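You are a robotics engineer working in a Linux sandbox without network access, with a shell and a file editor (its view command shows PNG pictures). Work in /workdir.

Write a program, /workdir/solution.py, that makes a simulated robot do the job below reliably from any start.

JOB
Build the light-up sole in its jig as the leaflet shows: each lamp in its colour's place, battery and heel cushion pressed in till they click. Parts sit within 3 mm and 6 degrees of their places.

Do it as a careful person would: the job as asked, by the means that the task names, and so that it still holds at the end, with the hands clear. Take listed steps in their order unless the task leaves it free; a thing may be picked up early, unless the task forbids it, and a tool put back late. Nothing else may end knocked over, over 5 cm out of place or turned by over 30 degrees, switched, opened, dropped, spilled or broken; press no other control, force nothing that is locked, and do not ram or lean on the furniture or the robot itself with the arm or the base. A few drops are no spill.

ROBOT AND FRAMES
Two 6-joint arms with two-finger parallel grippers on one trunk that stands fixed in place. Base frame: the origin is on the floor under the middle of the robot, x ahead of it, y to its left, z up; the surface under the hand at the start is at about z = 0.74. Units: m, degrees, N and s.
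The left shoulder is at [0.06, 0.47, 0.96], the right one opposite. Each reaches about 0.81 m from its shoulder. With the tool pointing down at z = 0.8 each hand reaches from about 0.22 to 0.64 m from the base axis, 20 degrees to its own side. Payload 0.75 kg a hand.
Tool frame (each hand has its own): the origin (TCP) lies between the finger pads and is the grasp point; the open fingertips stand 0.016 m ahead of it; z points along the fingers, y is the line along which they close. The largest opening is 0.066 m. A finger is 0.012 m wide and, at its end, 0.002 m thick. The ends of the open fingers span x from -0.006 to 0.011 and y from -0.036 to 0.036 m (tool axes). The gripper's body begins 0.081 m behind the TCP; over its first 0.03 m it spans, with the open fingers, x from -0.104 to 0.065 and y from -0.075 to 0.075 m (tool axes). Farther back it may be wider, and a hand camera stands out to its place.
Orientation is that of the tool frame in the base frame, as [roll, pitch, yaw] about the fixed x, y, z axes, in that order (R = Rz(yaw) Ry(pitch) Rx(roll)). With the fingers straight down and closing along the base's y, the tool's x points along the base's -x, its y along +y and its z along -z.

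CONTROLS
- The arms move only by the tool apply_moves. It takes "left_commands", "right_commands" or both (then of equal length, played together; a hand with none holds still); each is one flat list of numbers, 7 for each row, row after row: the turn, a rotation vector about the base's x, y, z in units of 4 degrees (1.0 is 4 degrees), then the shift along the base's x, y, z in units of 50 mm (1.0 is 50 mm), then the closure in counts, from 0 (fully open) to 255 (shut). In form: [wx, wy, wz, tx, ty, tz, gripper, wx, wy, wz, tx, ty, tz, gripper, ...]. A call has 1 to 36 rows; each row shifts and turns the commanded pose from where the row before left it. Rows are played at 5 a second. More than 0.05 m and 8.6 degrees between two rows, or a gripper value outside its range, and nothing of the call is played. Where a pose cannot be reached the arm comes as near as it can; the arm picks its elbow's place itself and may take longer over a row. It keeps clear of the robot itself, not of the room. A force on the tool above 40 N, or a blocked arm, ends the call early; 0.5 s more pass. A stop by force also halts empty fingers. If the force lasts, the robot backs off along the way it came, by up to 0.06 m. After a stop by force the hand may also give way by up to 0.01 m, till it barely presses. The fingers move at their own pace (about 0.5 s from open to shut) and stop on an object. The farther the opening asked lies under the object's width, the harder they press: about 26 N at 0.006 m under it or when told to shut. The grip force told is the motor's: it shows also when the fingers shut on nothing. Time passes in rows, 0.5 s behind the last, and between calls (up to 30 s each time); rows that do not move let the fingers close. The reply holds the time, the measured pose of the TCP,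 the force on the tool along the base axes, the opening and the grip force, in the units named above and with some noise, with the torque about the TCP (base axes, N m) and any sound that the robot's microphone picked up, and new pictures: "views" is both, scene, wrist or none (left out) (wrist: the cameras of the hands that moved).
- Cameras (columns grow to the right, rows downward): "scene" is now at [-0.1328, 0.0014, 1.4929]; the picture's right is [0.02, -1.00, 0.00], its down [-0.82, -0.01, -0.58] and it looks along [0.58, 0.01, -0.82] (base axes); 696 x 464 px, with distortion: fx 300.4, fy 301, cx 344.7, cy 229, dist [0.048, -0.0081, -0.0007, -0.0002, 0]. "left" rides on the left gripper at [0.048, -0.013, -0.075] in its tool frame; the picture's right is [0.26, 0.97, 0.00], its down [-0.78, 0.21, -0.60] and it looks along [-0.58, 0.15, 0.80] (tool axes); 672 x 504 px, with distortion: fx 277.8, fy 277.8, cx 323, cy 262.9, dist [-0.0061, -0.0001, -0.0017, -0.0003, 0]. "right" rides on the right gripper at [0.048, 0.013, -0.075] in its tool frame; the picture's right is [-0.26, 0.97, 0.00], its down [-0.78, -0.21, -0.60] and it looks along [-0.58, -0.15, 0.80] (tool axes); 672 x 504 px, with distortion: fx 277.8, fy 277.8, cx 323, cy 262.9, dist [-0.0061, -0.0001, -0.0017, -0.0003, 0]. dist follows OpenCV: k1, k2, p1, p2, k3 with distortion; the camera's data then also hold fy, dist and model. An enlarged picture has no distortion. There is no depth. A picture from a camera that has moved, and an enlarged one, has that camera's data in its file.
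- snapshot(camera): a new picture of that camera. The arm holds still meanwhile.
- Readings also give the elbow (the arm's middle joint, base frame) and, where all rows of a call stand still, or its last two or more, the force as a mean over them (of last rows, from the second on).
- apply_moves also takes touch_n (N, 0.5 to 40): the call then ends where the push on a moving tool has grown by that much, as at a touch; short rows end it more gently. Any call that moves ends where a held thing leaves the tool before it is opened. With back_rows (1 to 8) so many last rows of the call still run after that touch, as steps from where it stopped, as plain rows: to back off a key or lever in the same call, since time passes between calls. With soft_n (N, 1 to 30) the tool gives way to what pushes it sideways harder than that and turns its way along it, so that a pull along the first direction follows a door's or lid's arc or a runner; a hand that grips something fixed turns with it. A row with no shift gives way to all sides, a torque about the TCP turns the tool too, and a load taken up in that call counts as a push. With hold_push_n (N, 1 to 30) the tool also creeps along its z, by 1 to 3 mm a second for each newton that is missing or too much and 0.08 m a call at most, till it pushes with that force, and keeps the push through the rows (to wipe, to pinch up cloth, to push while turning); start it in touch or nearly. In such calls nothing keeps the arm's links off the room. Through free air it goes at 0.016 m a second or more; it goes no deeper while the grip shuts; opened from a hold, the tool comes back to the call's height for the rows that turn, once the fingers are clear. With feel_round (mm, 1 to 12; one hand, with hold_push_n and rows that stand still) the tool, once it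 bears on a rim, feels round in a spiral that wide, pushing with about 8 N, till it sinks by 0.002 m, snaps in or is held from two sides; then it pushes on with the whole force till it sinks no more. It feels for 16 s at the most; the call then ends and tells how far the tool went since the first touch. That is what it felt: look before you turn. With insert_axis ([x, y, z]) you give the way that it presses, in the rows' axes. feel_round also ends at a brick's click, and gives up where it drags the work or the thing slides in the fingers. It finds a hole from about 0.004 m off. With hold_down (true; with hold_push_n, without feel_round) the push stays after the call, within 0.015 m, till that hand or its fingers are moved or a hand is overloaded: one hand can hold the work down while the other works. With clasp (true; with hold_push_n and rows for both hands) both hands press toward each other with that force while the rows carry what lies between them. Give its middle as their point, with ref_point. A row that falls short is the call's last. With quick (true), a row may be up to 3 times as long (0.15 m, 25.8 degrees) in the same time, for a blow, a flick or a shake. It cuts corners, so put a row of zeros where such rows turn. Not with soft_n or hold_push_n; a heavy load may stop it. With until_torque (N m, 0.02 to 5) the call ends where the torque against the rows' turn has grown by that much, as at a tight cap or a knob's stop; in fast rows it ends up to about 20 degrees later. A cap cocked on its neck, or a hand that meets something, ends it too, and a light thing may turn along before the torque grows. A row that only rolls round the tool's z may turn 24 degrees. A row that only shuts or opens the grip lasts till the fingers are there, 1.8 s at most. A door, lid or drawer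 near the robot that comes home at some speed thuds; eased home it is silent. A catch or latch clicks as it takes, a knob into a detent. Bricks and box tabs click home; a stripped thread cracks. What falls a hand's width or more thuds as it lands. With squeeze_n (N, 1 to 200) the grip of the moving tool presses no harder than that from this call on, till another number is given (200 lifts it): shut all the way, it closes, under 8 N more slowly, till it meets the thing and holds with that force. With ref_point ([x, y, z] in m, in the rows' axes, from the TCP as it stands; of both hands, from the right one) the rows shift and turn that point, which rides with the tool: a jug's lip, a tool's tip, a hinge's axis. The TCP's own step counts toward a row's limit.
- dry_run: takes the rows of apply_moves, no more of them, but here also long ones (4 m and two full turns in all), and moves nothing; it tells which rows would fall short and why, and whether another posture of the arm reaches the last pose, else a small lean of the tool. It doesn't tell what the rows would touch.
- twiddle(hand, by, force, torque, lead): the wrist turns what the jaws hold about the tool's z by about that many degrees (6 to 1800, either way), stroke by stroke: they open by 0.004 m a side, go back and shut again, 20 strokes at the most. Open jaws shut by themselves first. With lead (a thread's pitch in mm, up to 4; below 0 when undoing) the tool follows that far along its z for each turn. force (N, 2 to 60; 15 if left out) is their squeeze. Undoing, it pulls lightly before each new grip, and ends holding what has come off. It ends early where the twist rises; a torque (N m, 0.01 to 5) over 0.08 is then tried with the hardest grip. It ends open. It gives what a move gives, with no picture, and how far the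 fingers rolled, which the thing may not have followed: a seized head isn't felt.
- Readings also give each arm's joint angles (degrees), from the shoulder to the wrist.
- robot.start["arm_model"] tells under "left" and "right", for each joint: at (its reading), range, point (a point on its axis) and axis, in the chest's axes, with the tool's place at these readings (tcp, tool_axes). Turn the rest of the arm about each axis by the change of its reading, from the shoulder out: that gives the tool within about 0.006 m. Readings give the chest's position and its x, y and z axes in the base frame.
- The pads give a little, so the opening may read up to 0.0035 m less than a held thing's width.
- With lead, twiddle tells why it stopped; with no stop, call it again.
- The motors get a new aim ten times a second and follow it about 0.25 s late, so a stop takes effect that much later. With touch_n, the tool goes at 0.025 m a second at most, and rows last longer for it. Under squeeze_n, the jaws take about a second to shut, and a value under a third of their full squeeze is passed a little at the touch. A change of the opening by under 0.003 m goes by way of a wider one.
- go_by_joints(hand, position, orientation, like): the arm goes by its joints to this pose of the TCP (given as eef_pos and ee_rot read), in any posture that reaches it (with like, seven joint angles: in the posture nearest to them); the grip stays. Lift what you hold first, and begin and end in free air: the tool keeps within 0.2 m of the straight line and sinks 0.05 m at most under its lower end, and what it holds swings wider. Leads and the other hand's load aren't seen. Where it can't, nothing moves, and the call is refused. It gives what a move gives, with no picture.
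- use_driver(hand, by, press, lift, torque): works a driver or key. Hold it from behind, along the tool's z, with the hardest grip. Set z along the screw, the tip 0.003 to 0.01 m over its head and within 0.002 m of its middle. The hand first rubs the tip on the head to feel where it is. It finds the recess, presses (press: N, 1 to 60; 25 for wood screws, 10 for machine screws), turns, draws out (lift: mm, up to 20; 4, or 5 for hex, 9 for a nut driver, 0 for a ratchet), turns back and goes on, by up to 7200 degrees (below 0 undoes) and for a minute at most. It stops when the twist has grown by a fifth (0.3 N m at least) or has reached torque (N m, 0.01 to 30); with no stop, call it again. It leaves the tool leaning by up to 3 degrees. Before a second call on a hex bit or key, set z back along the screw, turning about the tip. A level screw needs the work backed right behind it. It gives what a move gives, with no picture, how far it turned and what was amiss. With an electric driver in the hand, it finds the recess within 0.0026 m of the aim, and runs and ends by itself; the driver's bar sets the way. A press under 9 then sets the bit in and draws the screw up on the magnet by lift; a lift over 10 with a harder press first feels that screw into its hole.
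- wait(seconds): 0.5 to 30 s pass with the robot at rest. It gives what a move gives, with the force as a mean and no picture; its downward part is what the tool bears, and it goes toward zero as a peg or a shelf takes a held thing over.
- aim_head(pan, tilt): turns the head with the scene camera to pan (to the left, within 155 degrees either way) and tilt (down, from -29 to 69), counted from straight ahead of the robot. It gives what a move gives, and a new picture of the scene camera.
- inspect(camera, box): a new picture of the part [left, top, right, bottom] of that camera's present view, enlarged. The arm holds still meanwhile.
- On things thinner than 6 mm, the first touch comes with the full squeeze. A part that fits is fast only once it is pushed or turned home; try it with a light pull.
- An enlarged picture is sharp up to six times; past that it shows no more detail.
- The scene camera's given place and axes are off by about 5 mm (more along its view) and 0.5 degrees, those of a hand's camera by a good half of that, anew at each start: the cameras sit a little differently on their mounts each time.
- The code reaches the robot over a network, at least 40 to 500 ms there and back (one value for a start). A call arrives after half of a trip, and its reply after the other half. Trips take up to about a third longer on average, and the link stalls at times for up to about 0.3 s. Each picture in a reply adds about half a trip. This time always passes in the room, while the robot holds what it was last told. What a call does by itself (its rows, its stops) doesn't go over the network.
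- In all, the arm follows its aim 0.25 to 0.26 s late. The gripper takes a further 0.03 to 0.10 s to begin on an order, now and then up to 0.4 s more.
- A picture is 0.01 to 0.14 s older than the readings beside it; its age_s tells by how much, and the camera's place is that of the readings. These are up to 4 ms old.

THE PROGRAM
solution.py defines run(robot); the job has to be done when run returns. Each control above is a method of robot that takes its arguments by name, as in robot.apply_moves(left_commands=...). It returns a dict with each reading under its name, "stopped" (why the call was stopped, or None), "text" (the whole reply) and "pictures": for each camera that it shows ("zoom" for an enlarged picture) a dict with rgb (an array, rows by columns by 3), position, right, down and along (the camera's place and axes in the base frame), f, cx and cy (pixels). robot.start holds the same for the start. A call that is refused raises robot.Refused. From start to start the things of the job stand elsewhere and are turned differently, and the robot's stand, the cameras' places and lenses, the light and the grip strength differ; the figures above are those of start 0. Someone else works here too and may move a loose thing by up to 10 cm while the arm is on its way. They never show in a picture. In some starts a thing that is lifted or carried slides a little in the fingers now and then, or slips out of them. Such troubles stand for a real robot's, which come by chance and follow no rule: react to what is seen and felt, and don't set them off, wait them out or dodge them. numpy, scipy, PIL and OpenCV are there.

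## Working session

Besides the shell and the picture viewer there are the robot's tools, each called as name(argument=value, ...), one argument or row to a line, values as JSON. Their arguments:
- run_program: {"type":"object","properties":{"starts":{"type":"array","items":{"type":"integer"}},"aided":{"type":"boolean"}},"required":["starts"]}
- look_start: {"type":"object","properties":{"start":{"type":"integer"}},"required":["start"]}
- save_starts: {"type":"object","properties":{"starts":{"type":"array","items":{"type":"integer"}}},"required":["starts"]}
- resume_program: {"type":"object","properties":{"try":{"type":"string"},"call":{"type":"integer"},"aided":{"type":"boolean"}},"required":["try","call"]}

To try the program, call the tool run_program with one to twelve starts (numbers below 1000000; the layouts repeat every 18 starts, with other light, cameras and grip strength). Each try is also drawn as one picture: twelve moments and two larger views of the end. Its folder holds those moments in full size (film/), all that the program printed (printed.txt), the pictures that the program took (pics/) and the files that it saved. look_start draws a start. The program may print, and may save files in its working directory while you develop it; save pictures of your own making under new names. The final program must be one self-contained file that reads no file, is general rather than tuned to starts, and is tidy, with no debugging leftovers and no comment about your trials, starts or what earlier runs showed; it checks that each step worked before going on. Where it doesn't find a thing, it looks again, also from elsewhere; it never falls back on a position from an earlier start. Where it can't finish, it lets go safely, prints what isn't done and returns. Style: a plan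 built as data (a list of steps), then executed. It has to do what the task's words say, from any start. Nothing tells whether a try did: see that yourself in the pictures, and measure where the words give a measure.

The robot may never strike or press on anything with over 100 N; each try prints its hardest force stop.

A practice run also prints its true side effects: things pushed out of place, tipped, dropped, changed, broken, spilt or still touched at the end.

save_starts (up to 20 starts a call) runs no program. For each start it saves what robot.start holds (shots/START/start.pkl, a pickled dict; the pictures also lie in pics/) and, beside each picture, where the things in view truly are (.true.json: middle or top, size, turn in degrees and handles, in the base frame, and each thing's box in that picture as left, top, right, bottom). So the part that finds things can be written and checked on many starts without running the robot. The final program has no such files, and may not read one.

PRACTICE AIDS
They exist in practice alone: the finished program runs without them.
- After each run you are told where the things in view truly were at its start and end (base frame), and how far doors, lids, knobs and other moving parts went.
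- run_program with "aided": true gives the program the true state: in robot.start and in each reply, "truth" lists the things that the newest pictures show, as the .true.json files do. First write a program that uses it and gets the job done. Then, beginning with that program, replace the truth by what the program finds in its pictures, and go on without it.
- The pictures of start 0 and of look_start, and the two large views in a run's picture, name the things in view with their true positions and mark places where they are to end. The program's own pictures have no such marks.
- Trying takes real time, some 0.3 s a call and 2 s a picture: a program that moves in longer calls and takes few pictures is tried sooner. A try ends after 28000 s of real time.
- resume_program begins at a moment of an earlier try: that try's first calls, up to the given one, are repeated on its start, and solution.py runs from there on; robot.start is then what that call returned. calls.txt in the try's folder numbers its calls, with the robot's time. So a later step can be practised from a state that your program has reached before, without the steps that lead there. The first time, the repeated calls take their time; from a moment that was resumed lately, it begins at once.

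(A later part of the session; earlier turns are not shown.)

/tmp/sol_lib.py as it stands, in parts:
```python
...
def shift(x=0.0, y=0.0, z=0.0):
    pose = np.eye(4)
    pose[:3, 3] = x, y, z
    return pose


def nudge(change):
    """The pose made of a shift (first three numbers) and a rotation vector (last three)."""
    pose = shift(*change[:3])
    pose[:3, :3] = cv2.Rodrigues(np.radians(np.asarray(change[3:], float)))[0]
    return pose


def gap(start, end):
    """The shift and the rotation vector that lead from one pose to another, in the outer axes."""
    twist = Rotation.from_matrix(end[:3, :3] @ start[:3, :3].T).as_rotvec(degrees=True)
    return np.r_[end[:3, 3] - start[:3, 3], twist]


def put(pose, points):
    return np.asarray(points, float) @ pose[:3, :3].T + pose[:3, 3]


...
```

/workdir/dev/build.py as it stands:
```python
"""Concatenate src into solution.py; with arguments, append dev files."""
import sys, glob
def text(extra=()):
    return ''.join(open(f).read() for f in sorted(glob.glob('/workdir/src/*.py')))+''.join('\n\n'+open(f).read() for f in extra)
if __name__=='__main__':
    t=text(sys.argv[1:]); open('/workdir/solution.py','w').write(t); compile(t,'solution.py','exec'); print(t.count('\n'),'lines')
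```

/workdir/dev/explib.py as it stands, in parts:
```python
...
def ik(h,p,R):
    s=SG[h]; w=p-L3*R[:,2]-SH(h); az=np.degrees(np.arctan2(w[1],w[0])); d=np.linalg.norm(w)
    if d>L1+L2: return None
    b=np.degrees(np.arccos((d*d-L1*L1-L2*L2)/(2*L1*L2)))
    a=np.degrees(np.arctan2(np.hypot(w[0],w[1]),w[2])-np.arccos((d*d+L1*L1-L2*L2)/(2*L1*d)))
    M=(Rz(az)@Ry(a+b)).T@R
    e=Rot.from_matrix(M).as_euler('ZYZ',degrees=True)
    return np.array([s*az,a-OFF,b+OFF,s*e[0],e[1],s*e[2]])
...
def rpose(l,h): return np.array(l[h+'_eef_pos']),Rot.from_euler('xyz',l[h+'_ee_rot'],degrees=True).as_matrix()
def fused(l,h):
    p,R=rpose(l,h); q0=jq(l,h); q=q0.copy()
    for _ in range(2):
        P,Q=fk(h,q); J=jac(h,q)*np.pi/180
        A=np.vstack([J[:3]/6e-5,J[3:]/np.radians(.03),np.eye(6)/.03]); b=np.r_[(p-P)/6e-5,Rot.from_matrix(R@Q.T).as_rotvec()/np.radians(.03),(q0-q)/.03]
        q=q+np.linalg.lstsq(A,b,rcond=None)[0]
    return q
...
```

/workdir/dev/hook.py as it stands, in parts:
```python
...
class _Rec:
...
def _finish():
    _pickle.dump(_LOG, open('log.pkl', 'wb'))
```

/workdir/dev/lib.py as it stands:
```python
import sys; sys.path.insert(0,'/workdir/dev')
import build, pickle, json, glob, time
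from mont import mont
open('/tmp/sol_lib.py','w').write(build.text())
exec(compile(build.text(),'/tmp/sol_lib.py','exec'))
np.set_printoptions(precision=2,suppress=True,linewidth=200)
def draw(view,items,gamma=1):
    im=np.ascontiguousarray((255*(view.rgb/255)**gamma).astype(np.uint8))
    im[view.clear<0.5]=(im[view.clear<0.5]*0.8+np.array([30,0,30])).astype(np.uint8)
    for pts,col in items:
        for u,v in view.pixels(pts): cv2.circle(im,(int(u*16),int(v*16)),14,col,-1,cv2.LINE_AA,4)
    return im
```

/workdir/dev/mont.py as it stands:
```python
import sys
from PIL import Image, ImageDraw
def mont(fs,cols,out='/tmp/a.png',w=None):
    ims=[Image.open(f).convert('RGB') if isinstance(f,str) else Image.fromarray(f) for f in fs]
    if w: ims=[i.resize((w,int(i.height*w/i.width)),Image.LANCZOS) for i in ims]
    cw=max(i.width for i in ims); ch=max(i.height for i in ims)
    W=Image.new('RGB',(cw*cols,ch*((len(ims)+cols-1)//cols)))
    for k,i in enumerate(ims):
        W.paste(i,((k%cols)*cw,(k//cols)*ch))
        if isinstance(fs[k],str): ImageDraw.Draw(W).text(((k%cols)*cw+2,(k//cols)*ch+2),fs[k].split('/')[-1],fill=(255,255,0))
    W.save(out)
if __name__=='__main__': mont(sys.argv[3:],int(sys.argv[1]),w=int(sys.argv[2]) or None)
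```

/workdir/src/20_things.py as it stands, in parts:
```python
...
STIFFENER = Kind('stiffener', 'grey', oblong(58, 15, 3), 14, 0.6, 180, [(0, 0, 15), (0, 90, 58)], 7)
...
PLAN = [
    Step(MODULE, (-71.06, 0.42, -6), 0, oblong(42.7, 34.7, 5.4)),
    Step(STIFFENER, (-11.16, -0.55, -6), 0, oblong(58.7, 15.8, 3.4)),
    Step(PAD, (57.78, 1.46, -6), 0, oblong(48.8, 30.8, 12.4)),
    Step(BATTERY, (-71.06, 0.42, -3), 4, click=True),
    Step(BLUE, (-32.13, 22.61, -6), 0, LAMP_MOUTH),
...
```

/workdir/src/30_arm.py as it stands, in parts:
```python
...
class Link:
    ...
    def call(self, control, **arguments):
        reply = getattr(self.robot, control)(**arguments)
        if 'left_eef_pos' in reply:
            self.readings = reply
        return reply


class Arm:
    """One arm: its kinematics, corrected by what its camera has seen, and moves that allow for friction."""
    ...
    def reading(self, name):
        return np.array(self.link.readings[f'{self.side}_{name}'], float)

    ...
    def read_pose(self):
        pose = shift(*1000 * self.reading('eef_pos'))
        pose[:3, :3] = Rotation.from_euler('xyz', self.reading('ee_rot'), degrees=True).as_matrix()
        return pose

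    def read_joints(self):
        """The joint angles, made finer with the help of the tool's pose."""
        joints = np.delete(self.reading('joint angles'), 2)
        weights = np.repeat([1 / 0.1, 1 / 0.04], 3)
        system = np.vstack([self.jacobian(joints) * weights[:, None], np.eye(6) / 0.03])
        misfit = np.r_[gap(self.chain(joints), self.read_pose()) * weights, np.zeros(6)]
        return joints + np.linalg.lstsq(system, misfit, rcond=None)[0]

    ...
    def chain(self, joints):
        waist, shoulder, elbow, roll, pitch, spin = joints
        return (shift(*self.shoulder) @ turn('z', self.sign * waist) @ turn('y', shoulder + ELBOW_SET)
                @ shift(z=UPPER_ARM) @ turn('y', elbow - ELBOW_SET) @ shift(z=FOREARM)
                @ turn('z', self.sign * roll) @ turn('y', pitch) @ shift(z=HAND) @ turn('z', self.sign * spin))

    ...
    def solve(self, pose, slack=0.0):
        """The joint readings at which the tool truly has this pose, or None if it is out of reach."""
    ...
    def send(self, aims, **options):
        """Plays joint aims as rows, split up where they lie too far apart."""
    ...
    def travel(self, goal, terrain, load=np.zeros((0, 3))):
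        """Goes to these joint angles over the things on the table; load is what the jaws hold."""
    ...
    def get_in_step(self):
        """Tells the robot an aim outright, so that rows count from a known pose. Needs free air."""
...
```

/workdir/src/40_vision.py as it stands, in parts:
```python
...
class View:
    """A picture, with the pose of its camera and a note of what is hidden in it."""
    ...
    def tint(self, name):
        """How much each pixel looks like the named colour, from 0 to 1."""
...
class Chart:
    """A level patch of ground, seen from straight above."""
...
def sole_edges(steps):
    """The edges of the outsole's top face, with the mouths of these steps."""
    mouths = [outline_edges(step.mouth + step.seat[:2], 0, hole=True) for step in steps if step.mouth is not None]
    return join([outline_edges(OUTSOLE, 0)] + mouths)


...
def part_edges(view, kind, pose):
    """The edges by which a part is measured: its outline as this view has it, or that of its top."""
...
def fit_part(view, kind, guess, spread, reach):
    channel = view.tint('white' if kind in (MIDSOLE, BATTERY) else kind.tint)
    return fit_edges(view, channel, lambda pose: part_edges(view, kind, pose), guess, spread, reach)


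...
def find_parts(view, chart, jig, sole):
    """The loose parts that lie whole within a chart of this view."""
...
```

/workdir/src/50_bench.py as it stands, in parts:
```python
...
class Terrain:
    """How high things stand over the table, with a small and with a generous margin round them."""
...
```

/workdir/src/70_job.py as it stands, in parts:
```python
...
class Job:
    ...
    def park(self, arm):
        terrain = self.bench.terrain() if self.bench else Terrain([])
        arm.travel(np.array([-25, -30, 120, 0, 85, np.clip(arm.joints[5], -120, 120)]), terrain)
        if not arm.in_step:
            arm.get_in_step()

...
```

```bash
cd /workdir; head -16 runs/011_start3/printed.txt | cut -c1-200; cat >> dev/lib.py <<'E'
def loadv(f):
    d=pickle.load(open(f,'rb')); rgb=cv2.imdecode(d['rgb'],1)
    v=View(dict(rgb=rgb,f=d['focal'][0],fy=d['focal'][1],cx=d['centre'][0],cy=d['centre'][1],dist=d['bend']),d['pose'])
    v.clear=np.unpackbits(d['clear'])[:rgb.shape[0]*rgb.shape[1]].reshape(rgb.shape[:2]).astype(np.float32)
    return v,d
KINDS={s.kind.name:s.kind for s in PLAN}
E
cd dev; python3 - <<'E'
from lib import *
fs=sorted(glob.glob('/workdir/runs/011_start3/v00[4-8]*.pkl'))
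ims=[]
for f in fs:
    if 'scene' in f or ('left' in f and not ('42' in f or '80' in f)): continue
    v,d=loadv(f); it=[]
    if 'held' in d:
        k=KINDS[d['kind']]; p=d['tool']@d['held']; it.append((put(p,part_edges(v,k,p)[0]),(255,0,255)))
    if 'sole' in d: it.append((put(d['sole'],sole_edges(PLAN)[0]),(0,0,255)))
    ims.append(draw(v,it)); print(f)
mont(ims,3,w=530)
E
```

```text
[11] sighting left [  46.49   48.44   54.43  -11.4    60.01 -145.9 ] 0.98 756 [ 5.06 -5.95 -2.28 -0.32  0.5  -0.02]
[13] sighting left [ 56.89  54.92  48.74 -35.66  67.44 -98.08] 1.0 779 [ 0.65 -0.79  0.11 -0.15 -0.19 -0.2 ]
[15] sighting left [ 56.58  31.05 101.38 -79.57  29.73 -73.67] 0.99 797 [-0.63  1.45 -1.59  0.13  0.22  0.06]
[18] sighting left [ 19.26  25.89 114.09 101.51  40.48  46.22] 0.99 780 [-0.41 -0.38 -0.07  0.04 -0.03  0.04]
[20] sighting left [26.43 53.82 51.01 35.77 66.7  97.9 ] 0.99 711 [ 0.31  0.24  0.23  0.14  0.09 -0.06]
[22] sighting left [ 32.96  64.36  23.89  17.89  83.31 116.03] 0.98 653 [ 0.1   0.43  0.3   0.26  0.03 -0.11]
[22] calibrated [ 0.1  -0.15  0.18 -0.6  -0.05  0.21 -5.93  5.91  0.4   1.31  0.71 -0.28  0.13 -0.03 -0.04] [0.17 0.22 0.41 0.19 0.19 0.09]
[26] sighting right [  54.08   48.46   62.02  -27.68   42.81 -130.89] 0.98 761 [ 5.13  4.68 10.11  0.98 -1.59  1.51]
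[28] sighting right [ 67.36  63.38  36.86 -50.8   72.86 -90.89] 1.0 801 [-1.53 -2.47  0.53 -0.27  0.04  0.08]
[30] sighting right [ 64.67  31.9  104.12 -97.97  37.21 -54.28] 1.0 801 [-0.67 -0.83  1.27  0.05 -0.26 -0.06]
[33] sighting right [ 25.86  32.6  100.91  95.6   37.89  56.21] 0.99 775 [-0.04 -0.37  0.66  0.19  0.07  0.02]
[35] sighting right [24.56 65.71 32.32 50.26 74.59 92.71] 0.99 793 [-0.03  0.51  0.7   0.17  0.17  0.01]
[37] sighting right [ 37.9   48.3   62.9   27.52  42.5  130.72] 0.99 628 [-0.35  0.23 -0.18 -0.05  0.05 -0.  ]
[37] calibrated [ 0.07  0.07  0.22  0.29  1.44  1.02  1.89  4.94  1.6   1.84  1.73  5.09 -0.4   0.21  0.14] [0.24 0.19 0.13 0.1  0.07 0.06]
[38] sole [548.68  36.24 762.  ] -89.79 (np.float64(-550.0), np.float64(623.0)) [array([[ 701., -114.,  740.],
       [ 713.,  319.,  740.]])]
/workdir/runs/011_start3/v0042_left.pkl
/workdir/runs/011_start3/v0051_lifted.pkl
/workdir/runs/011_start3/v0054_hover.pkl
/workdir/runs/011_start3/v0062_hover.pkl
/workdir/runs/011_start3/v0072_set.pkl
/workdir/runs/011_start3/v0075_after.pkl
/workdir/runs/011_start3/v0080_left.pkl
```

View /tmp/a.png

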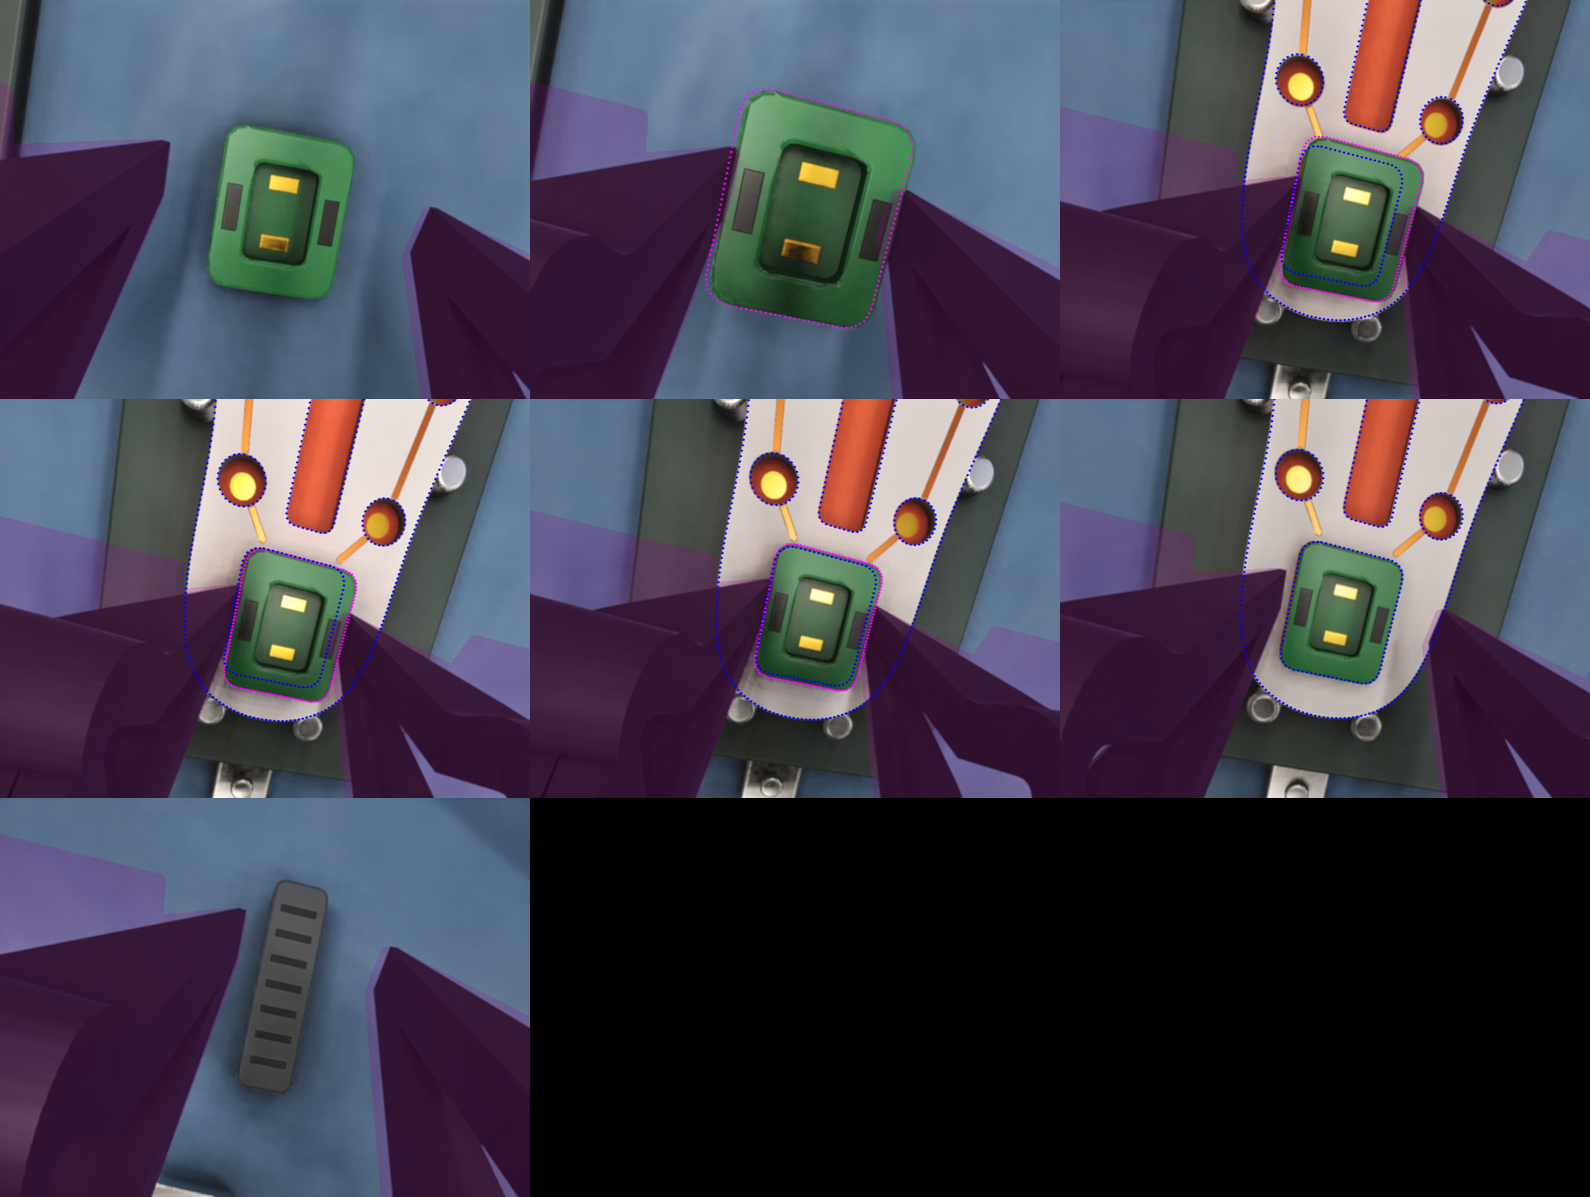

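```bash
cd /workdir/dev; cat >> lib.py <<'E'
class FakeLink:
    def __init__(s,start): s.readings=start
def joint_log(run,side,lo=0,hi=9999):
    """(call, aims before each row, measured joints)"""
    L=pickle.load(open(f'/workdir/runs/{run}/log.pkl','rb')); st=pickle.load(open('/workdir/shots/0/start.pkl','rb'))
    arm=Arm(FakeLink(st),side); pose=None; out=[]
    for n,name,k,r in L:
        if 'left_eef_pos' in r: arm.link.readings=r
        if name=='go_by_joints' and k['hand']==side:
            pose=shift(*np.array(k['position'])*1e3); pose[:3,:3]=Rotation.from_euler('xyz',k['orientation'],degrees=True).as_matrix()
        if name=='apply_moves' and side+'_commands' in k and pose is not None:
            aims=[]
            for row in np.reshape(k[side+'_commands'],(-1,7)):
                p=pose[:3,3]+row[3:6]*50; pose=nudge(np.r_[0,0,0,row[:3]*4])@pose; pose[:3,3]=p
                if lo<=n<=hi: aims.append(arm.solve(pose,slack=100))
            if r['stopped']: pose=arm.read_pose()
            if lo<=n<=hi: out.append((n,np.array(aims),arm.read_joints(),r))
    return out
E
python3 - <<'E'
from lib import *
J=joint_log('011_start3','left',41,73); prev=None
for n,aims,q,r in J:
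    if prev is not None and len(aims)>1: print(n,len(aims),'moved',q-prev,'| q-aim',q-aims[-2],'| q-rest',q-aims[-1])
    prev=q
E
```

```text
43 6 moved [ 0.67  3.85  2.09  3.3  -6.3  -0.78] | q-aim [-0.11 -0.08  0.49  0.37 -0.07 -0.56] | q-rest [-0.09  0.59  0.95  0.42 -0.26 -0.65]
44 4 moved [ 0.01  0.69 -0.51 -0.01 -0.01 -0.01] | q-aim [-0.06  0.21  0.81  0.19 -0.09 -0.2 ] | q-rest [-0.03  1.03  0.54  0.19 -0.09 -0.2 ]
45 5 moved [-0.01  1.25 -0.31  0.7  -0.7  -0.9 ] | q-aim [ 0.02  0.35  0.59  0.06  0.19 -0.38] | q-rest [-0.01  1.08  0.37  0.06  0.04 -0.35]
46 4 moved [-0.02 -0.   -0.    0.19  0.   -0.32] | q-aim [ 0.08  0.97  0.32  0.36 -0.05 -0.54] | q-rest [ 0.02  0.97  0.44  0.36 -0.05 -0.54]
47 4 moved [-0.17  0.01  0.02  0.29  0.2  -0.59] | q-aim [ 0.02  0.31  0.25  0.46  0.14 -0.82] | q-rest [-0.08  0.97  0.41  0.46  0.14 -0.82]
48 4 moved [-0.   -0.01  0.01 -0.23 -0.11  0.78] | q-aim [-0.21  1.68  0.06  0.2   0.43 -0.34] | q-rest [-0.13  1.02  0.25  0.18  0.26 -0.39]
49 3 moved [-0.    0.    0.02  0.39  0.03 -0.41] | q-aim [-0.13  1.03  0.27  0.57  0.29 -0.81] | q-rest [-0.13  1.03  0.27  0.57  0.29 -0.81]
50 6 moved [ 0.03 -5.71 -0.34 -5.13  5.78  6.06] | q-aim [-0.16  2.68  0.57  0.29 -0.29 -0.65] | q-rest [-0.05  2.    0.3   0.26 -0.06 -0.67]
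52 16 moved [ -8.53  21.07 -42.89  -6.33  23.51   1.29] | q-aim [ 0.09  0.17  0.61  0.11  0.1  -0.18] | q-rest [-0.01  1.09  0.37  0.07  0.35 -0.12]
53 4 moved [-0.    2.04  0.08  0.61 -1.93 -1.39] | q-aim [ 0.17  0.27  0.07  0.08  0.27 -0.3 ] | q-rest [ 0.05  1.25  0.32  0.1   0.09 -0.31]
55 4 moved [-0.12  0.79 -0.08 -0.2   0.03  0.06] | q-aim [ 0.13 -0.03  1.61  0.21 -0.47 -0.46] | q-rest [-0.03  0.92  1.35  0.18 -0.3  -0.44]
56 4 moved [ 0.03  0.09 -0.26 -0.12 -0.16  0.12] | q-aim [-0.18  0.01  1.46  0.04 -0.16 -0.21] | q-rest [-0.02  1.07  0.96  0.04 -0.16 -0.21]
57 4 moved [ 0.01 -0.06 -1.02 -0.18  0.41  0.08] | q-aim [-0.21  2.15  0.59 -0.02  0.41 -0.25] | q-rest [-0.06  1.08 -0.06 -0.02  0.41 -0.25]
58 4 moved [ 0.03  0.23  0.66 -0.01  0.15  0.09] | q-aim [-0.24  0.05  0.38  0.15  0.14 -0.24] | q-rest [-0.07  1.12  0.79  0.15  0.14 -0.24]
59 4 moved [-0.01  0.36 -0.77 -0.18  0.4   0.15] | q-aim [-0.26  0.36  0.58 -0.02  0.39 -0.18] | q-rest [-0.08  1.42  0.29 -0.02  0.39 -0.18]
60 4 moved [ 0.04 -0.   -0.09 -0.14  0.03  0.14] | q-aim [-0.28  2.28  0.66  0.02  0.02 -0.18] | q-rest [-0.08  1.36  0.5   0.02  0.02 -0.18]
61 4 moved [ 0.01 -0.06  0.11 -0.08  0.12 -0.06] | q-aim [-0.32  2.33  0.83  0.08  0.11 -0.38] | q-rest [-0.12  1.35  0.66  0.08  0.11 -0.38]
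63 4 moved [-0.43  0.51 -0.37  1.42 -0.06 -0.7 ] | q-aim [ 0.04  0.41  0.69  0.09  0.21 -0.39] | q-rest [-0.18  1.42  0.46  0.13 -0.05 -0.43]
64 4 moved [ 0.21 -0.05  0.19 -0.23  0.16  0.18] | q-aim [-0.21  2.4   0.37 -0.08  0.14 -0.16] | q-rest [-0.03  1.43  0.57 -0.08  0.14 -0.16]
65 4 moved [-0.03  0.01 -0.74 -0.11  0.37  0.11] | q-aim [ 0.08  2.41  0.22  0.04  0.36 -0.24] | q-rest [-0.06  1.41  0.04  0.04  0.36 -0.24]
66 4 moved [-0.04 -0.03  0.52 -0.09 -0.18 -0.1 ] | q-aim [ 0.05  0.21  0.78  0.06 -0.19 -0.44] | q-rest [-0.1   1.22  0.76  0.06 -0.19 -0.44]
67 4 moved [ 0.01  0.08 -0.03  0.01 -0.02 -0.  ] | q-aim [-0.28  0.24  0.54  0.16 -0.03 -0.35] | q-rest [-0.14  1.32  0.73  0.16 -0.03 -0.35]
68 4 moved [ 0.18 -0.09  0.5   0.03 -0.49 -0.1 ] | q-aim [-0.14  2.32  1.2   0.18 -0.51 -0.45] | q-rest [ 0.03  1.24  1.3   0.18 -0.51 -0.45]
69 4 moved [-0.08  0.01 -0.09  0.27  0.14 -0.13] | q-aim [ 0.22  0.08  1.23 -0.09 -0.14 -0.36] | q-rest [ 0.11  1.13  1.09 -0.05  0.1  -0.38]
70 4 moved [-0.18  0.2  -0.02  0.28 -0.55 -0.2 ] | q-aim [ 0.17 -0.05  1.41  0.06 -0.02 -0.47] | q-rest [-0.01  1.06  1.17  0.15 -0.24 -0.48]
71 4 moved [ 0.02  0.45 -0.69 -0.07  0.58  0.21] | q-aim [-0.17  0.07  0.9  -0.04  0.3  -0.18] | q-rest [-0.    1.25  0.57  0.03  0.47 -0.2 ]
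73 3 moved [ 0.03 -0.03  0.21  0.07 -0.25 -0.03] | q-aim [ 0.03  1.22  0.78  0.11  0.22 -0.22] | q-rest [ 0.03  1.22  0.78  0.11  0.22 -0.22]
```

```bash
cd /workdir; cat dev/e5.py; head -c 6000 runs/009_start0/printed.txt; python3 - <<'E'
import pickle
L=pickle.load(open('/workdir/runs/011_start3/log.pkl','rb'))
print(L[67][3]['text']); print(L[67][2])
E
```

```text
def run(robot):
    x=Z(robot); h='left'
    x.to('right',[0.25,-0.5,1.0])
    q0=x.gbj(h,[0.555,0.08,0.84],-180,-35)
    print(robot.dry_run(left_commands=[0,0,0,0,0,0.1,0,0,0,0,3,0,0,0])['text'])
    for j,amp in enumerate((0.8,3,2,1.5,1.5,1.5)):
        d=np.zeros(6); d[j]=amp
        x.jmove(h,[q0-d/2,q0-d,q0-d],tag='pre')
        for k in list(np.linspace(-1,1,9))[1:]: x.jmove(h,[q0+d*k],tag=f'j{j}')
        for i in range(3): x.call('wait',seconds=2,tag=f'j{j}')
        for k in list(np.linspace(1,-1,9))[1:]: x.jmove(h,[q0+d*k],tag=f'j{j}')
        for i in range(3): x.call('wait',seconds=2,tag=f'j{j}')
        x.jmove(h,[q0],tag='pre')
    # press on the table with shut fingers
    x.grip[h]=255
    for tip,psi,th in (([0.56,0.17,0.78],-180,-30),([0.40,0.22,0.78],-90,0)):
        x.gbj(h,np.array(tip)+[0,0,.04],psi,th); x.to(h,tip,tag='press',hold=3)
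        for z in np.arange(0.755,0.69,-0.005): x.to(h,tip[:2]+[z],tag='press')
        for z in np.arange(0.70,0.80,0.01): x.to(h,tip[:2]+[z],tag='press')
    x.to(h,[0.40,0.22,0.72],touch_n=5,tag='touch',step=0.004); print(x.log[-1][1]['text'])
    x.to(h,[0.40,0.22,0.72],tag='touch'); x.to(h,[0.40,0.22,0.78],tag='touch')
    x.save()
left hand would fall short: row 2 (row 2: joint 2 at its end (1 is at the shoulder); short by 0.063 m and 0.0 degrees; no clear posture reaches the last pose from here)
STOP press stopped in row 1 (left hand): the force on the tool passed its limit at 44 N (the readings are from after the stop); the commanded pose is now the measured one []
STOP press stopped in row 1 (left hand): the force on the tool passed its limit at 40 N (the readings are from after the stop); the commanded pose is now the measured one []
STOP press stopped in row 1 (left hand): the force on the tool passed its limit at 46 N (the readings are from after the stop); the commanded pose is now the measured one []
STOP press stopped in row 1 (left hand): the force on the tool passed its limit at 43 N (the readings are from after the stop); the commanded pose is now the measured one []
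STOP touch stopped in row 6 (left hand): the force on the tool changed by as much as was asked; the commanded pose now lies on the row's line, as far along as the tool got []
t: 255.2
left_eef_pos: [0.4065, 0.2192, 0.8432]
left_ee_rot: [178.9, 0.3, 89.9]
left_force: [1.8, -1.5, -1.0]
left_torque: [-0.15, -0.27, 0.02]
left_opening: 0.0001
left_grasp_force: 20.6
left_joint angles: [36.1, 23.8, 0.0, 100.2, -0.5, 55.1, -53.8]
left_elbow: [0.204, 0.3676, 1.2123]
right_eef_pos: [0.2486, -0.5004, 1.0184]
right_ee_rot: [179.8, 0.0, 179.9]
right_force: [-0.4, 0.5, 0.3]
right_torque: [-0.01, 0.0, -0.01]
right_opening: 0.0659
right_grasp_force: 0.0
right_joint angles: [-9.4, -31.8, 0.0, 127.2, 0.2, 84.7, -9.4]
right_elbow: [-0.0447, -0.45, 1.2433]
left joints allow a turn about the tool's z of: [120.0, -230.0]
chest position: [0.0, -0.0, 0.9599]
chest axes: [[1.0, 0.0, 0.0], [0.0, 1.0, 0.0], [0.0, 0.0, 1.0]]
head pan, tilt: [1.0, 54.9]
stops so far: 4, the hardest at 46 N
stopped in row 6 (left hand): the force on the tool changed by as much as was asked; the commanded pose now lies on the row's line, as far along as the tool got
t: 153.4
left_eef_pos: [0.5536, 0.1061, 0.7821]
left_ee_rot: [178.5, -25.1, -89.5]
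left_force: [13.4, -7.9, -0.2]
left_torque: [0.06, 0.28, -0.13]
left_opening: 0.0328
left_grasp_force: 24.9
left_joint angles: [29.2, 59.2, 0.0, 50.2, 25.7, 61.5, 108.7]
left_elbow: [0.3102, 0.3279, 1.0649]
right_eef_pos: [0.2564, -0.5604, 1.0565]
right_ee_rot: [174.4, -3.3, 35.3]
right_force: [0.5, 0.9, -0.3]
right_torque: [-0.05, 0.03, -0.04]
right_opening: 0.0662
right_grasp_force: 0.1
right_joint angles: [-24.8, -31.5, 0.0, 120.0, 0.1, 85.1, 120.1]
right_elbow: [-0.0353, -0.4276, 1.2462]
left joints allow a turn about the tool's z of: [280.0, -60.0]
chest position: [-0.0001, -0.0, 0.9599]
chest axes: [[1.0, 0.0, 0.0001], [0.0, 1.0, 0.0], [-0.0001, 0.0, 1.0]]
head pan, tilt: [0.1, 44.9]
{'left_commands': [-0.1322767713543607, -0.2352226152334918, -0.0445543910428482, 0.025489735630008, -0.059944642651873895, 0.23176784739996947, 255.0, 0.0, 0.0, 0.0, 0.0, 0.0, 0.0, 255.0, 0.0, 0.0, 0.0, 0.0, 0.0, 0.0, 255.0, 0.12019333773941167, 0.2141306532864523, 0.0412387461317003, -0.020871110282953395, 0.052506748392335115, -0.22182511366256222, 255.0]}
```

```bash
cd /workdir; python3 - <<'E'
import sys; sys.path.insert(0,'dev')
from explib import *
np.set_printoptions(precision=2,suppress=True,linewidth=200)
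L=pickle.load(open('runs/009_start0/log.pkl','rb'))
for tag,r in L:
    if tag in('j2','j4'):
        q=fused(r['last'],'left'); qc=ik('left',*r['cmd']['left']); P,R=rpose(r['last'],'left'); j=int(tag[1])
        print(tag,r['last']['t'],round(qc[j],2),'e',q-qc,'mm',(P-r['cmd']['left'][0])*1e3,'F',np.array(r['last']['left_force']))
E
```

```text
j2 73.6 63.05 e [ 0.03  0.41  0.32  0.18  0.17 -0.19] mm [-2.22  1.64 -6.9 ] F [-9.1  8.9  0.7]
j2 74.5 63.55 e [ 0.03  0.39  0.3  -0.01 -0.12  0.12] mm [-1.54  0.98 -6.01] F [ 3.7 -4.6  3.3]
j2 75.4 64.05 e [ 0.02  0.43 -0.18  0.18 -0.08 -0.07] mm [-0.34 -0.7  -3.75] F [ 2.9 -1.4  3.2]
j2 76.3 64.55 e [-0.01  0.45 -0.21  0.17  0.06 -0.1 ] mm [-0.32  0.   -3.91] F [-0.1  0.6  3.2]
j2 77.1 65.05 e [-0.01  0.47 -0.21  0.07  0.08  0.  ] mm [-0.08  0.18 -3.88] F [ 2.6 -2.1  4.2]
j2 78.0 65.55 e [ 0.01  0.49 -0.26  0.1   0.09  0.02] mm [-0.23 -0.16 -3.88] F [ 2.  -2.6  4.7]
j2 78.9 66.05 e [-0.    0.5   0.03  0.08 -0.03  0.01] mm [-0.95  0.68 -5.6 ] F [ 2.4 -3.6  2.8]
j2 79.8 66.55 e [ 0.01  0.5  -0.27  0.19 -0.02  0.02] mm [-0.26 -0.6  -3.94] F [ 1.2 -0.4  2.8]
j2 82.4 66.55 e [-0.    0.52 -0.15  0.18 -0.03 -0.  ] mm [-0.56 -0.   -4.84] F [-0.7  0.4  3.5]
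j2 85.1 66.55 e [-0.    0.62 -0.15  0.2   0.05  0.01] mm [-0.86  0.4  -6.04] F [0.3 0.6 2.1]
j2 87.7 66.55 e [-0.02  0.65 -0.08  0.2   0.04  0.02] mm [-0.96  0.8  -6.74] F [-0.8  1.4  1.7]
j2 88.7 66.05 e [-0.03  0.67  0.44 -0.1   0.06  0.14] mm [-2.15  3.08 -9.7 ] F [-2.4  3.1  2.3]
j2 89.5 65.55 e [-0.01  0.7   0.29 -0.02  0.3   0.12] mm [-2.23  3.14 -9.48] F [-11.7  13.7   1.5]
j2 90.4 65.05 e [-0.01  0.73  0.72  0.09  0.25 -0.2 ] mm [ -3.78   4.38 -12.58] F [-9.9 10.4  1.5]
j2 91.3 64.55 e [-0.    0.73  0.79  0.21  0.16 -0.2 ] mm [ -4.22   4.1  -13.11] F [-11.   12.1   1.8]
j2 92.3 64.05 e [-0.01  0.76  0.73  0.16  0.13 -0.02] mm [ -3.74   3.9  -13.15] F [-10.5  11.7   1.2]
j2 93.1 63.55 e [-0.02  0.8   0.74  0.15  0.16  0.06] mm [ -3.74   4.08 -13.61] F [-10.5  10.5   0.3]
j2 94.0 63.05 e [-0.03  0.8   0.65  0.18  0.17  0.09] mm [ -3.42   3.74 -13.1 ] F [-10.   12.1   0.4]
j2 94.9 62.55 e [-0.01  0.82  0.85  0.18  0.26  0.12] mm [ -4.29   4.59 -14.8 ] F [-8.1  9.2  1.2]
j2 97.5 62.55 e [-0.02  0.82  0.78  0.16  0.18  0.11] mm [ -3.89   4.19 -14.3 ] F [-6.2  6.7  1. ]
j2 100.2 62.55 e [-0.02  0.87  0.65  0.12  0.14  0.11] mm [ -3.39   3.69 -13.9 ] F [-5.1  5.3  1.9]
j2 102.9 62.55 e [-0.01  0.91  0.56  0.09  0.16  0.11] mm [ -3.19   3.49 -13.7 ] F [-4.1  4.   1.2]
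j4 138.3 47.42 e [ 0.01  1.06  0.65  0.1  -0.21  0.12] mm [ -3.68   2.94 -15.51] F [ 2.6 -2.3  0.4]
j4 139.3 47.8 e [-0.    1.07  0.61  0.16 -0.12  0.09] mm [ -3.63   3.16 -15.47] F [-5.7  6.3 -0.1]
j4 140.2 48.17 e [ 0.    1.07  0.51  0.17 -0.26 -0.11] mm [ -3.18   2.28 -14.73] F [-1.7  2.6  0.3]
j4 141.1 48.55 e [0.01 1.08 0.4  0.09 0.23 0.03] mm [ -3.32   3.5  -14.41] F [-9.7 12.   0.2]
j4 141.9 48.92 e [ 0.    1.09  0.37  0.1  -0.1   0.02] mm [ -2.86   2.42 -13.99] F [-2.6  3.7 -0.1]
j4 142.8 49.3 e [-0.    1.09  0.4   0.12 -0.09  0.01] mm [ -2.99   2.64 -14.17] F [-5.   5.7 -0.1]
j4 143.7 49.67 e [-0.01  1.09  0.37  0.08 -0.13  0.01] mm [ -2.72   2.46 -13.87] F [-5.9  6.3 -0.7]
j4 144.6 50.05 e [ 0.01  1.13  0.31  0.01 -0.17  0.04] mm [ -2.44   2.08 -13.87] F [-5.3  6.   0.1]
j4 147.2 50.05 e [ 0.    1.12  0.32  0.01 -0.17  0.04] mm [ -2.44   2.18 -13.87] F [-2.5  2.6  0.6]
j4 149.9 50.05 e [ 0.01  1.14  0.31  0.01 -0.18  0.04] mm [ -2.44   2.08 -13.97] F [-2.1  1.8  1. ]
j4 152.5 50.05 e [ 0.01  1.17  0.27  0.02 -0.15  0.03] mm [ -2.44   2.08 -14.07] F [-2.1  1.9  0.1]
j4 153.4 49.67 e [-0.01  1.16  0.26  0.07  0.22  0.01] mm [ -2.82   3.26 -14.27] F [-7.1  8.5  0.3]
j4 154.3 49.3 e [ 0.02  1.13  0.27  0.39  0.31 -0.38] mm [ -3.79   2.94 -14.57] F [-4.1  3.8  1.2]
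j4 155.2 48.92 e [ 0.01  1.17  0.26  0.28  0.4  -0.06] mm [ -3.66   3.42 -14.89] F [-4.8  4.5  0.4]
j4 156.1 48.55 e [-0.    1.18  0.22  0.19  0.15 -0.08] mm [ -2.82   2.7  -14.41] F [ 4.4 -5.6  2. ]
j4 157.0 48.17 e [ 0.01  1.18  0.07  0.2   0.53 -0.11] mm [ -2.98   3.38 -13.83] F [-10.4  12.7   0.3]
j4 157.8 47.8 e [ 0.01  1.16  0.25 -0.11  0.02  0.22] mm [ -2.33   2.66 -13.97] F [ 4.2 -4.3  2.6]
j4 158.7 47.42 e [ 0.02  1.2   0.2  -0.1   0.42  0.22] mm [ -2.78   3.74 -14.41] F [-9.5 10.7  1. ]
j4 159.6 47.05 e [0.02 1.21 0.16 0.18 0.4  0.02] mm [ -3.13   3.22 -14.65] F [ 1.1 -2.1  0.5]
j4 162.3 47.05 e [0.01 1.19 0.22 0.17 0.37 0.03] mm [ -3.23   3.32 -14.85] F [ 0.  -0.8  0. ]
j4 165.0 47.05 e [0.01 1.22 0.22 0.2  0.37 0.02] mm [ -3.23   3.32 -15.15] F [ 0.  -0.2  0.6]
j4 167.7 47.05 e [ 0.01  1.24  0.18  0.29  0.36 -0.19] mm [ -3.33   3.12 -15.25] F [-7.3  8.5  0. ]
```

```bash
cd /workdir; cat > dev/x2.py <<'E'
def run(robot):
    try: _run(_Rec(robot))
    except Exception: _tb.print_exc()
    _finish()
def _run(robot):
    job = Job(robot)
    for a in job.arms: job.park(a)
    arm = job.arms[0]
    arm.travel(np.array([29., 55, 52, 26, 59, 108]), Terrain([])); arm.get_in_step()
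    def series(tag, f, n=14):
        E = []
        for i in range(n):
            f(i); q = arm.read_joints(); E.append(np.r_[q - arm.aim, arm.reading('force')[0], gap(arm.chain(arm.aim), arm.chain(q))[:3]])
        E = np.array(E); print(tag, 'std', E.std(0), 'step', np.abs(np.diff(E, axis=0)).mean(0)); print('   q6', E[:, 4]); print('   Fx', E[:, 6])
    series('zero1', lambda i: arm.send([arm.aim]))
    series('zero5', lambda i: arm.send([arm.aim] * 5))
    series('wait', lambda i: job.link.call('wait', seconds=0.5))
    pose = arm.chain(arm.aim)
    series('gbj', lambda i: job.link.call('go_by_joints', hand='left', position=list(pose[:3, 3] / 1000), orientation=list(Rotation.from_matrix(pose[:3, :3]).as_euler('xyz', degrees=True)), like=list(np.insert(arm.aim, 2, 0))))
    series('tiny', lambda i: arm.send([arm.aim + np.array([0, 0.02, 0, 0, 0, 0])]))
    series('q2 flip', lambda i: arm.send([arm.aim + np.array([0, 0.7 * (-1) ** i, 0, 0, 0, 0])]))
    series('q2 there and back', lambda i: arm.send([arm.aim + np.array([0, 0.7, 0, 0, 0, 0]), arm.aim]))
    series('q2 flip hold', lambda i: arm.send([arm.aim + np.array([0, 0.7 * (-1) ** i, 0, 0, 0, 0])] * 4))
    series('touch', lambda i: arm.send([arm.aim + np.array([0, 0.7 * (-1) ** i, 0, 0, 0, 0])], touch_n=35))
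    series('right moves', lambda i: (job.arms[1].send([job.arms[1].aim + 0.5])))
E
python3 dev/build.py dev/hook.py dev/x2.py
```

```text
1097 lines
```

run_program(
  starts=[3],
)

```text
start 3: the program ran to its end; ended at 153 s after 146 calls; force stops 0; side effects: none; picture: runs/012_start3/film.png
truly, at the start (base frame, m): flasher module middle [0.421, 0.102, 0.745], turned 93.0 degrees; sole stiffener middle [0.321, 0.323, 0.747], turned 24.0 degrees; forefoot pad middle [0.474, 0.218, 0.747], turned -115.0 degrees; lamp capsule middle [0.356, -0.269, 0.747], turned -108.0 degrees; lamp capsule middle [0.447, -0.206, 0.747], turned -166.0 degrees; lamp capsule middle [0.337, -0.081, 0.747], turned -168.0 degrees; lamp capsule middle [0.478, -0.171, 0.747], turned -153.0 degrees; lamp capsule middle [0.366, -0.232, 0.747], turned -45.0 degrees; midsole middle [0.582, -0.268, 0.748], turned -107.0 degrees; flasher battery middle [0.388, 0.339, 0.745], turned -71.0 degrees; heel cushion middle [0.636, 0.217, 0.745], turned -136.0 degrees; outsole middle [0.555, 0.03, 0.755], turned -90.0 degrees
truly, at the end (base frame, m): flasher module middle [0.421, 0.102, 0.745], turned 93.0 degrees; sole stiffener middle [0.321, 0.323, 0.747], turned 24.0 degrees; forefoot pad middle [0.474, 0.218, 0.747], turned -115.0 degrees; lamp capsule middle [0.356, -0.269, 0.747], turned -108.0 degrees; lamp capsule middle [0.447, -0.206, 0.747], turned -166.0 degrees; lamp capsule middle [0.337, -0.081, 0.747], turned -168.0 degrees; lamp capsule middle [0.478, -0.171, 0.747], turned -153.0 degrees; lamp capsule middle [0.366, -0.232, 0.747], turned -45.0 degrees; midsole middle [0.582, -0.268, 0.748], turned -107.0 degrees; flasher battery middle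 [0.388, 0.339, 0.745], turned -71.0 degrees; heel cushion middle [0.636, 0.217, 0.745], turned -136.0 degrees; outsole middle [0.555, 0.03, 0.755], turned -90.0 degrees; leaflet middle [0.807, 0.092, 0.873], turned -92.0 degrees
-0.07 -0.09 -0.09 -0.09 -0.09 -0.09 -0.1  -0.1  -0.09 -0.16 -0.16 -0.16]
   Fx [ 3.1  2.8  2.   1.8  1.8  0.2  0.   0.8  0.7  1.3  0.6  0.4 -0.4  0.4]
wait std [0.   0.01 0.   0.03 0.   0.01 0.62 0.04 0.05 0.03] step [0.   0.   0.   0.   0.   0.   0.76 0.01 0.01 0.01]
   q6 [-0.16 -0.16 -0.16 -0.16 -0.16 -0.17 -0.17 -0.17 -0.17 -0.16 -0.16 -0.16 -0.16 -0.16]
   Fx [ 0.9 -0.3  0.2  0.1 -0.1  0.   0.1 -0.2  0.8 -1.   1.4  0.5  0.2 -0.8]
gbj std [0.   0.   0.   0.   0.   0.   0.39 0.02 0.01 0.  ] step [0.   0.   0.   0.   0.   0.   0.48 0.   0.   0.  ]
   q6 [-0.16 -0.16 -0.15 -0.15 -0.15 -0.15 -0.15 -0.15 -0.15 -0.15 -0.15 -0.15 -0.15 -0.15]
   Fx [ 0.  -0.3  0.1 -0.1  0.6  0.   0.1 -0.5  0.8 -0.4 -0.4 -0.3 -0.1 -0.7]
tiny std [0.01 0.06 0.14 0.12 0.17 0.13 7.06 0.24 0.11 1.16] step [0.01 0.02 0.03 0.03 0.04 0.03 2.7  0.11 0.06 0.28]
   q6 [-0.18 -0.18 -0.19 -0.16 -0.18 -0.19 -0.19 -0.19 -0.2  -0.17 -0.18  0.21  0.21  0.27]
   Fx [  5.2   5.6   4.7   4.8  -4.1  -5.   -4.4  -5.   -4.6  -3.3  -7.6 -16.9 -16.5  -9.5]
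q2 flip std [0.01 0.37 0.09 0.09 0.11 0.1  7.   0.92 0.53 4.  ] step [0.01 0.7  0.04 0.08 0.12 0.06 8.45 1.71 0.96 7.51]
   q6 [ 0.12  0.24  0.03  0.22  0.21  0.23  0.21  0.34  0.2   0.11  0.01  0.2  -0.07  0.03]
   Fx [-14.7  -2.7   2.  -12.7   0.3  -6.7  -6.7   0.8 -18.2  -1.    4.2   6.    0.7  -1.8]
q2 there and back std [0.02 0.03 0.15 0.1  0.2  0.16 8.59 0.51 0.38 0.64] step [0.01 0.01 0.09 0.16 0.23 0.13 8.99 0.45 0.44 0.33]
   q6 [0.12 0.32 0.3  0.57 0.04 0.64 0.41 0.42 0.62 0.22 0.31 0.02 0.16 0.12]
   Fx [ -3.3  -4.2 -15.9  -5.9  11.6 -15.   -2.9   0.2  -6.9   3.9   3.2  10.8  12.    4.4]
q2 flip hold std [0.02 0.35 0.15 0.12 0.13 0.21 7.27 0.95 0.65 3.8 ] step [0.01 0.69 0.07 0.1  0.1  0.16 5.05 1.56 0.93 7.42]
   q6 [0.24 0.32 0.12 0.31 0.3  0.43 0.42 0.42 0.42 0.53 0.23 0.09 0.12 0.24]
   Fx [-12.8   0.7  -3.7  -3.8  -0.3  -8.1  -8.4  -9.9 -18.4  -8.3   4.1   6.2   5.1   4.8]
touch std [0.01 0.35 0.09 0.13 0.12 0.16 5.31 0.91 0.49 3.79] step [0.01 0.7  0.04 0.11 0.09 0.11 5.02 1.73 0.79 7.6 ]
   q6 [0.13 0.19 0.15 0.33 0.28 0.43 0.25 0.21 0.11 0.21 0.41 0.44 0.41 0.41]
   Fx [ -2.9   3.2   0.9  -8.3  -8.5 -10.5  -8.9  -6.7  -1.3  -1.5 -18.1  -7.1  -8.8  -2.1]
right moves std [0.   0.01 0.04 0.   0.03 0.01 0.52 0.05 0.03 0.13] step [0.   0.   0.01 0.   0.01 0.   0.36 0.02 0.02 0.03]
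   q6 [0.42 0.42 0.44 0.44 0.5  0.5  0.5  0.5  0.5  0.5  0.5  0.5  0.5  0.51]
   Fx [-1.9 -2.  -1.4 -1.8 -1.2 -1.8 -1.2 -1.2 -1.4 -1.4 -0.8 -0.9 -0.8  0. ]
```

```bash
cd /workdir; cat runs/012_start3/printed.txt
```

```text
zero1 std [0.01 0.02 0.08 0.01 0.04 0.01 2.09 0.33 0.03 0.48] step [0.   0.01 0.02 0.   0.02 0.   0.59 0.08 0.03 0.13]
   q6 [ 0.01  0.02  0.02  0.02 -0.01  0.    0.01  0.01  0.01 -0.08 -0.08 -0.06 -0.06 -0.04]
   Fx [9.5 9.3 9.1 8.1 6.9 5.7 5.7 4.6 4.6 5.1 4.7 4.7 3.8 2.8]
zero5 std [0.01 0.02 0.02 0.01 0.03 0.04 1.02 0.07 0.05 0.24] step [0.   0.01 0.01 0.   0.01 0.01 0.55 0.05 0.02 0.06]
   q6 [-0.04 -0.07 -0.07 -0.09 -0.09 -0.09 -0.09 -0.09 -0.1  -0.1  -0.09 -0.16 -0.16 -0.16]
   Fx [ 3.1  2.8  2.   1.8  1.8  0.2  0.   0.8  0.7  1.3  0.6  0.4 -0.4  0.4]
wait std [0.   0.01 0.   0.03 0.   0.01 0.62 0.04 0.05 0.03] step [0.   0.   0.   0.   0.   0.   0.76 0.01 0.01 0.01]
   q6 [-0.16 -0.16 -0.16 -0.16 -0.16 -0.17 -0.17 -0.17 -0.17 -0.16 -0.16 -0.16 -0.16 -0.16]
   Fx [ 0.9 -0.3  0.2  0.1 -0.1  0.   0.1 -0.2  0.8 -1.   1.4  0.5  0.2 -0.8]
gbj std [0.   0.   0.   0.   0.   0.   0.39 0.02 0.01 0.  ] step [0.   0.   0.   0.   0.   0.   0.48 0.   0.   0.  ]
   q6 [-0.16 -0.16 -0.15 -0.15 -0.15 -0.15 -0.15 -0.15 -0.15 -0.15 -0.15 -0.15 -0.15 -0.15]
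   Fx [ 0.  -0.3  0.1 -0.1  0.6  0.   0.1 -0.5  0.8 -0.4 -0.4 -0.3 -0.1 -0.7]
tiny std [0.01 0.06 0.14 0.12 0.17 0.13 7.06 0.24 0.11 1.16] step [0.01 0.02 0.03 0.03 0.04 0.03 2.7  0.11 0.06 0.28]
   q6 [-0.18 -0.18 -0.19 -0.16 -0.18 -0.19 -0.19 -0.19 -0.2  -0.17 -0.18  0.21  0.21  0.27]
   Fx [  5.2   5.6   4.7   4.8  -4.1  -5.   -4.4  -5.   -4.6  -3.3  -7.6 -16.9 -16.5  -9.5]
q2 flip std [0.01 0.37 0.09 0.09 0.11 0.1  7.   0.92 0.53 4.  ] step [0.01 0.7  0.04 0.08 0.12 0.06 8.45 1.71 0.96 7.51]
   q6 [ 0.12  0.24  0.03  0.22  0.21  0.23  0.21  0.34  0.2   0.11  0.01  0.2  -0.07  0.03]
   Fx [-14.7  -2.7   2.  -12.7   0.3  -6.7  -6.7   0.8 -18.2  -1.    4.2   6.    0.7  -1.8]
q2 there and back std [0.02 0.03 0.15 0.1  0.2  0.16 8.59 0.51 0.38 0.64] step [0.01 0.01 0.09 0.16 0.23 0.13 8.99 0.45 0.44 0.33]
   q6 [0.12 0.32 0.3  0.57 0.04 0.64 0.41 0.42 0.62 0.22 0.31 0.02 0.16 0.12]
   Fx [ -3.3  -4.2 -15.9  -5.9  11.6 -15.   -2.9   0.2  -6.9   3.9   3.2  10.8  12.    4.4]
q2 flip hold std [0.02 0.35 0.15 0.12 0.13 0.21 7.27 0.95 0.65 3.8 ] step [0.01 0.69 0.07 0.1  0.1  0.16 5.05 1.56 0.93 7.42]
   q6 [0.24 0.32 0.12 0.31 0.3  0.43 0.42 0.42 0.42 0.53 0.23 0.09 0.12 0.24]
   Fx [-12.8   0.7  -3.7  -3.8  -0.3  -8.1  -8.4  -9.9 -18.4  -8.3   4.1   6.2   5.1   4.8]
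touch std [0.01 0.35 0.09 0.13 0.12 0.16 5.31 0.91 0.49 3.79] step [0.01 0.7  0.04 0.11 0.09 0.11 5.02 1.73 0.79 7.6 ]
   q6 [0.13 0.19 0.15 0.33 0.28 0.43 0.25 0.21 0.11 0.21 0.41 0.44 0.41 0.41]
   Fx [ -2.9   3.2   0.9  -8.3  -8.5 -10.5  -8.9  -6.7  -1.3  -1.5 -18.1  -7.1  -8.8  -2.1]
right moves std [0.   0.01 0.04 0.   0.03 0.01 0.52 0.05 0.03 0.13] step [0.   0.   0.01 0.   0.01 0.   0.36 0.02 0.02 0.03]
   q6 [0.42 0.42 0.44 0.44 0.5  0.5  0.5  0.5  0.5  0.5  0.5  0.5  0.5  0.51]
   Fx [-1.9 -2.  -1.4 -1.8 -1.2 -1.8 -1.2 -1.2 -1.4 -1.4 -0.8 -0.9 -0.8  0. ]
```

```bash
cd /workdir/dev; python3 - <<'E'
from lib import *
v,d=loadv('/workdir/runs/011_start3/v0080_left.pkl')
chart=Chart((250,260),(400,400),748,0.5)
P=find_parts(v,chart,[],[]); print([(s,p.kind.name) for s,p in P]); p=P[0][1].pose
f=fit_part(v,STIFFENER,p,(8,8,.4,.1,.1,8),3); print(f.share)
f2=fit_part(v,STIFFENER,p,(8,8,5,.1,.1,8),3); print(f2.share,gap(f.pose,f2.pose))
im=draw(v,[(put(f.pose,part_edges(v,STIFFENER,f.pose)[0]),(255,0,255))])
g=np.dstack([v.tint('grey')*255]*3).astype(np.uint8)
c=lambda im:cv2.resize(im[80:400,260:460],None,fx=3,fy=3,interpolation=cv2.INTER_CUBIC)
mont([c(im),c(g)],2)
E
```

```text
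[(np.float64(0.9525611910169064), 'stiffener')]
0.41916167664670656
0.40718562874251496 [-0.05 -0.02 -0.21 -0.    0.01 -0.  ]
```

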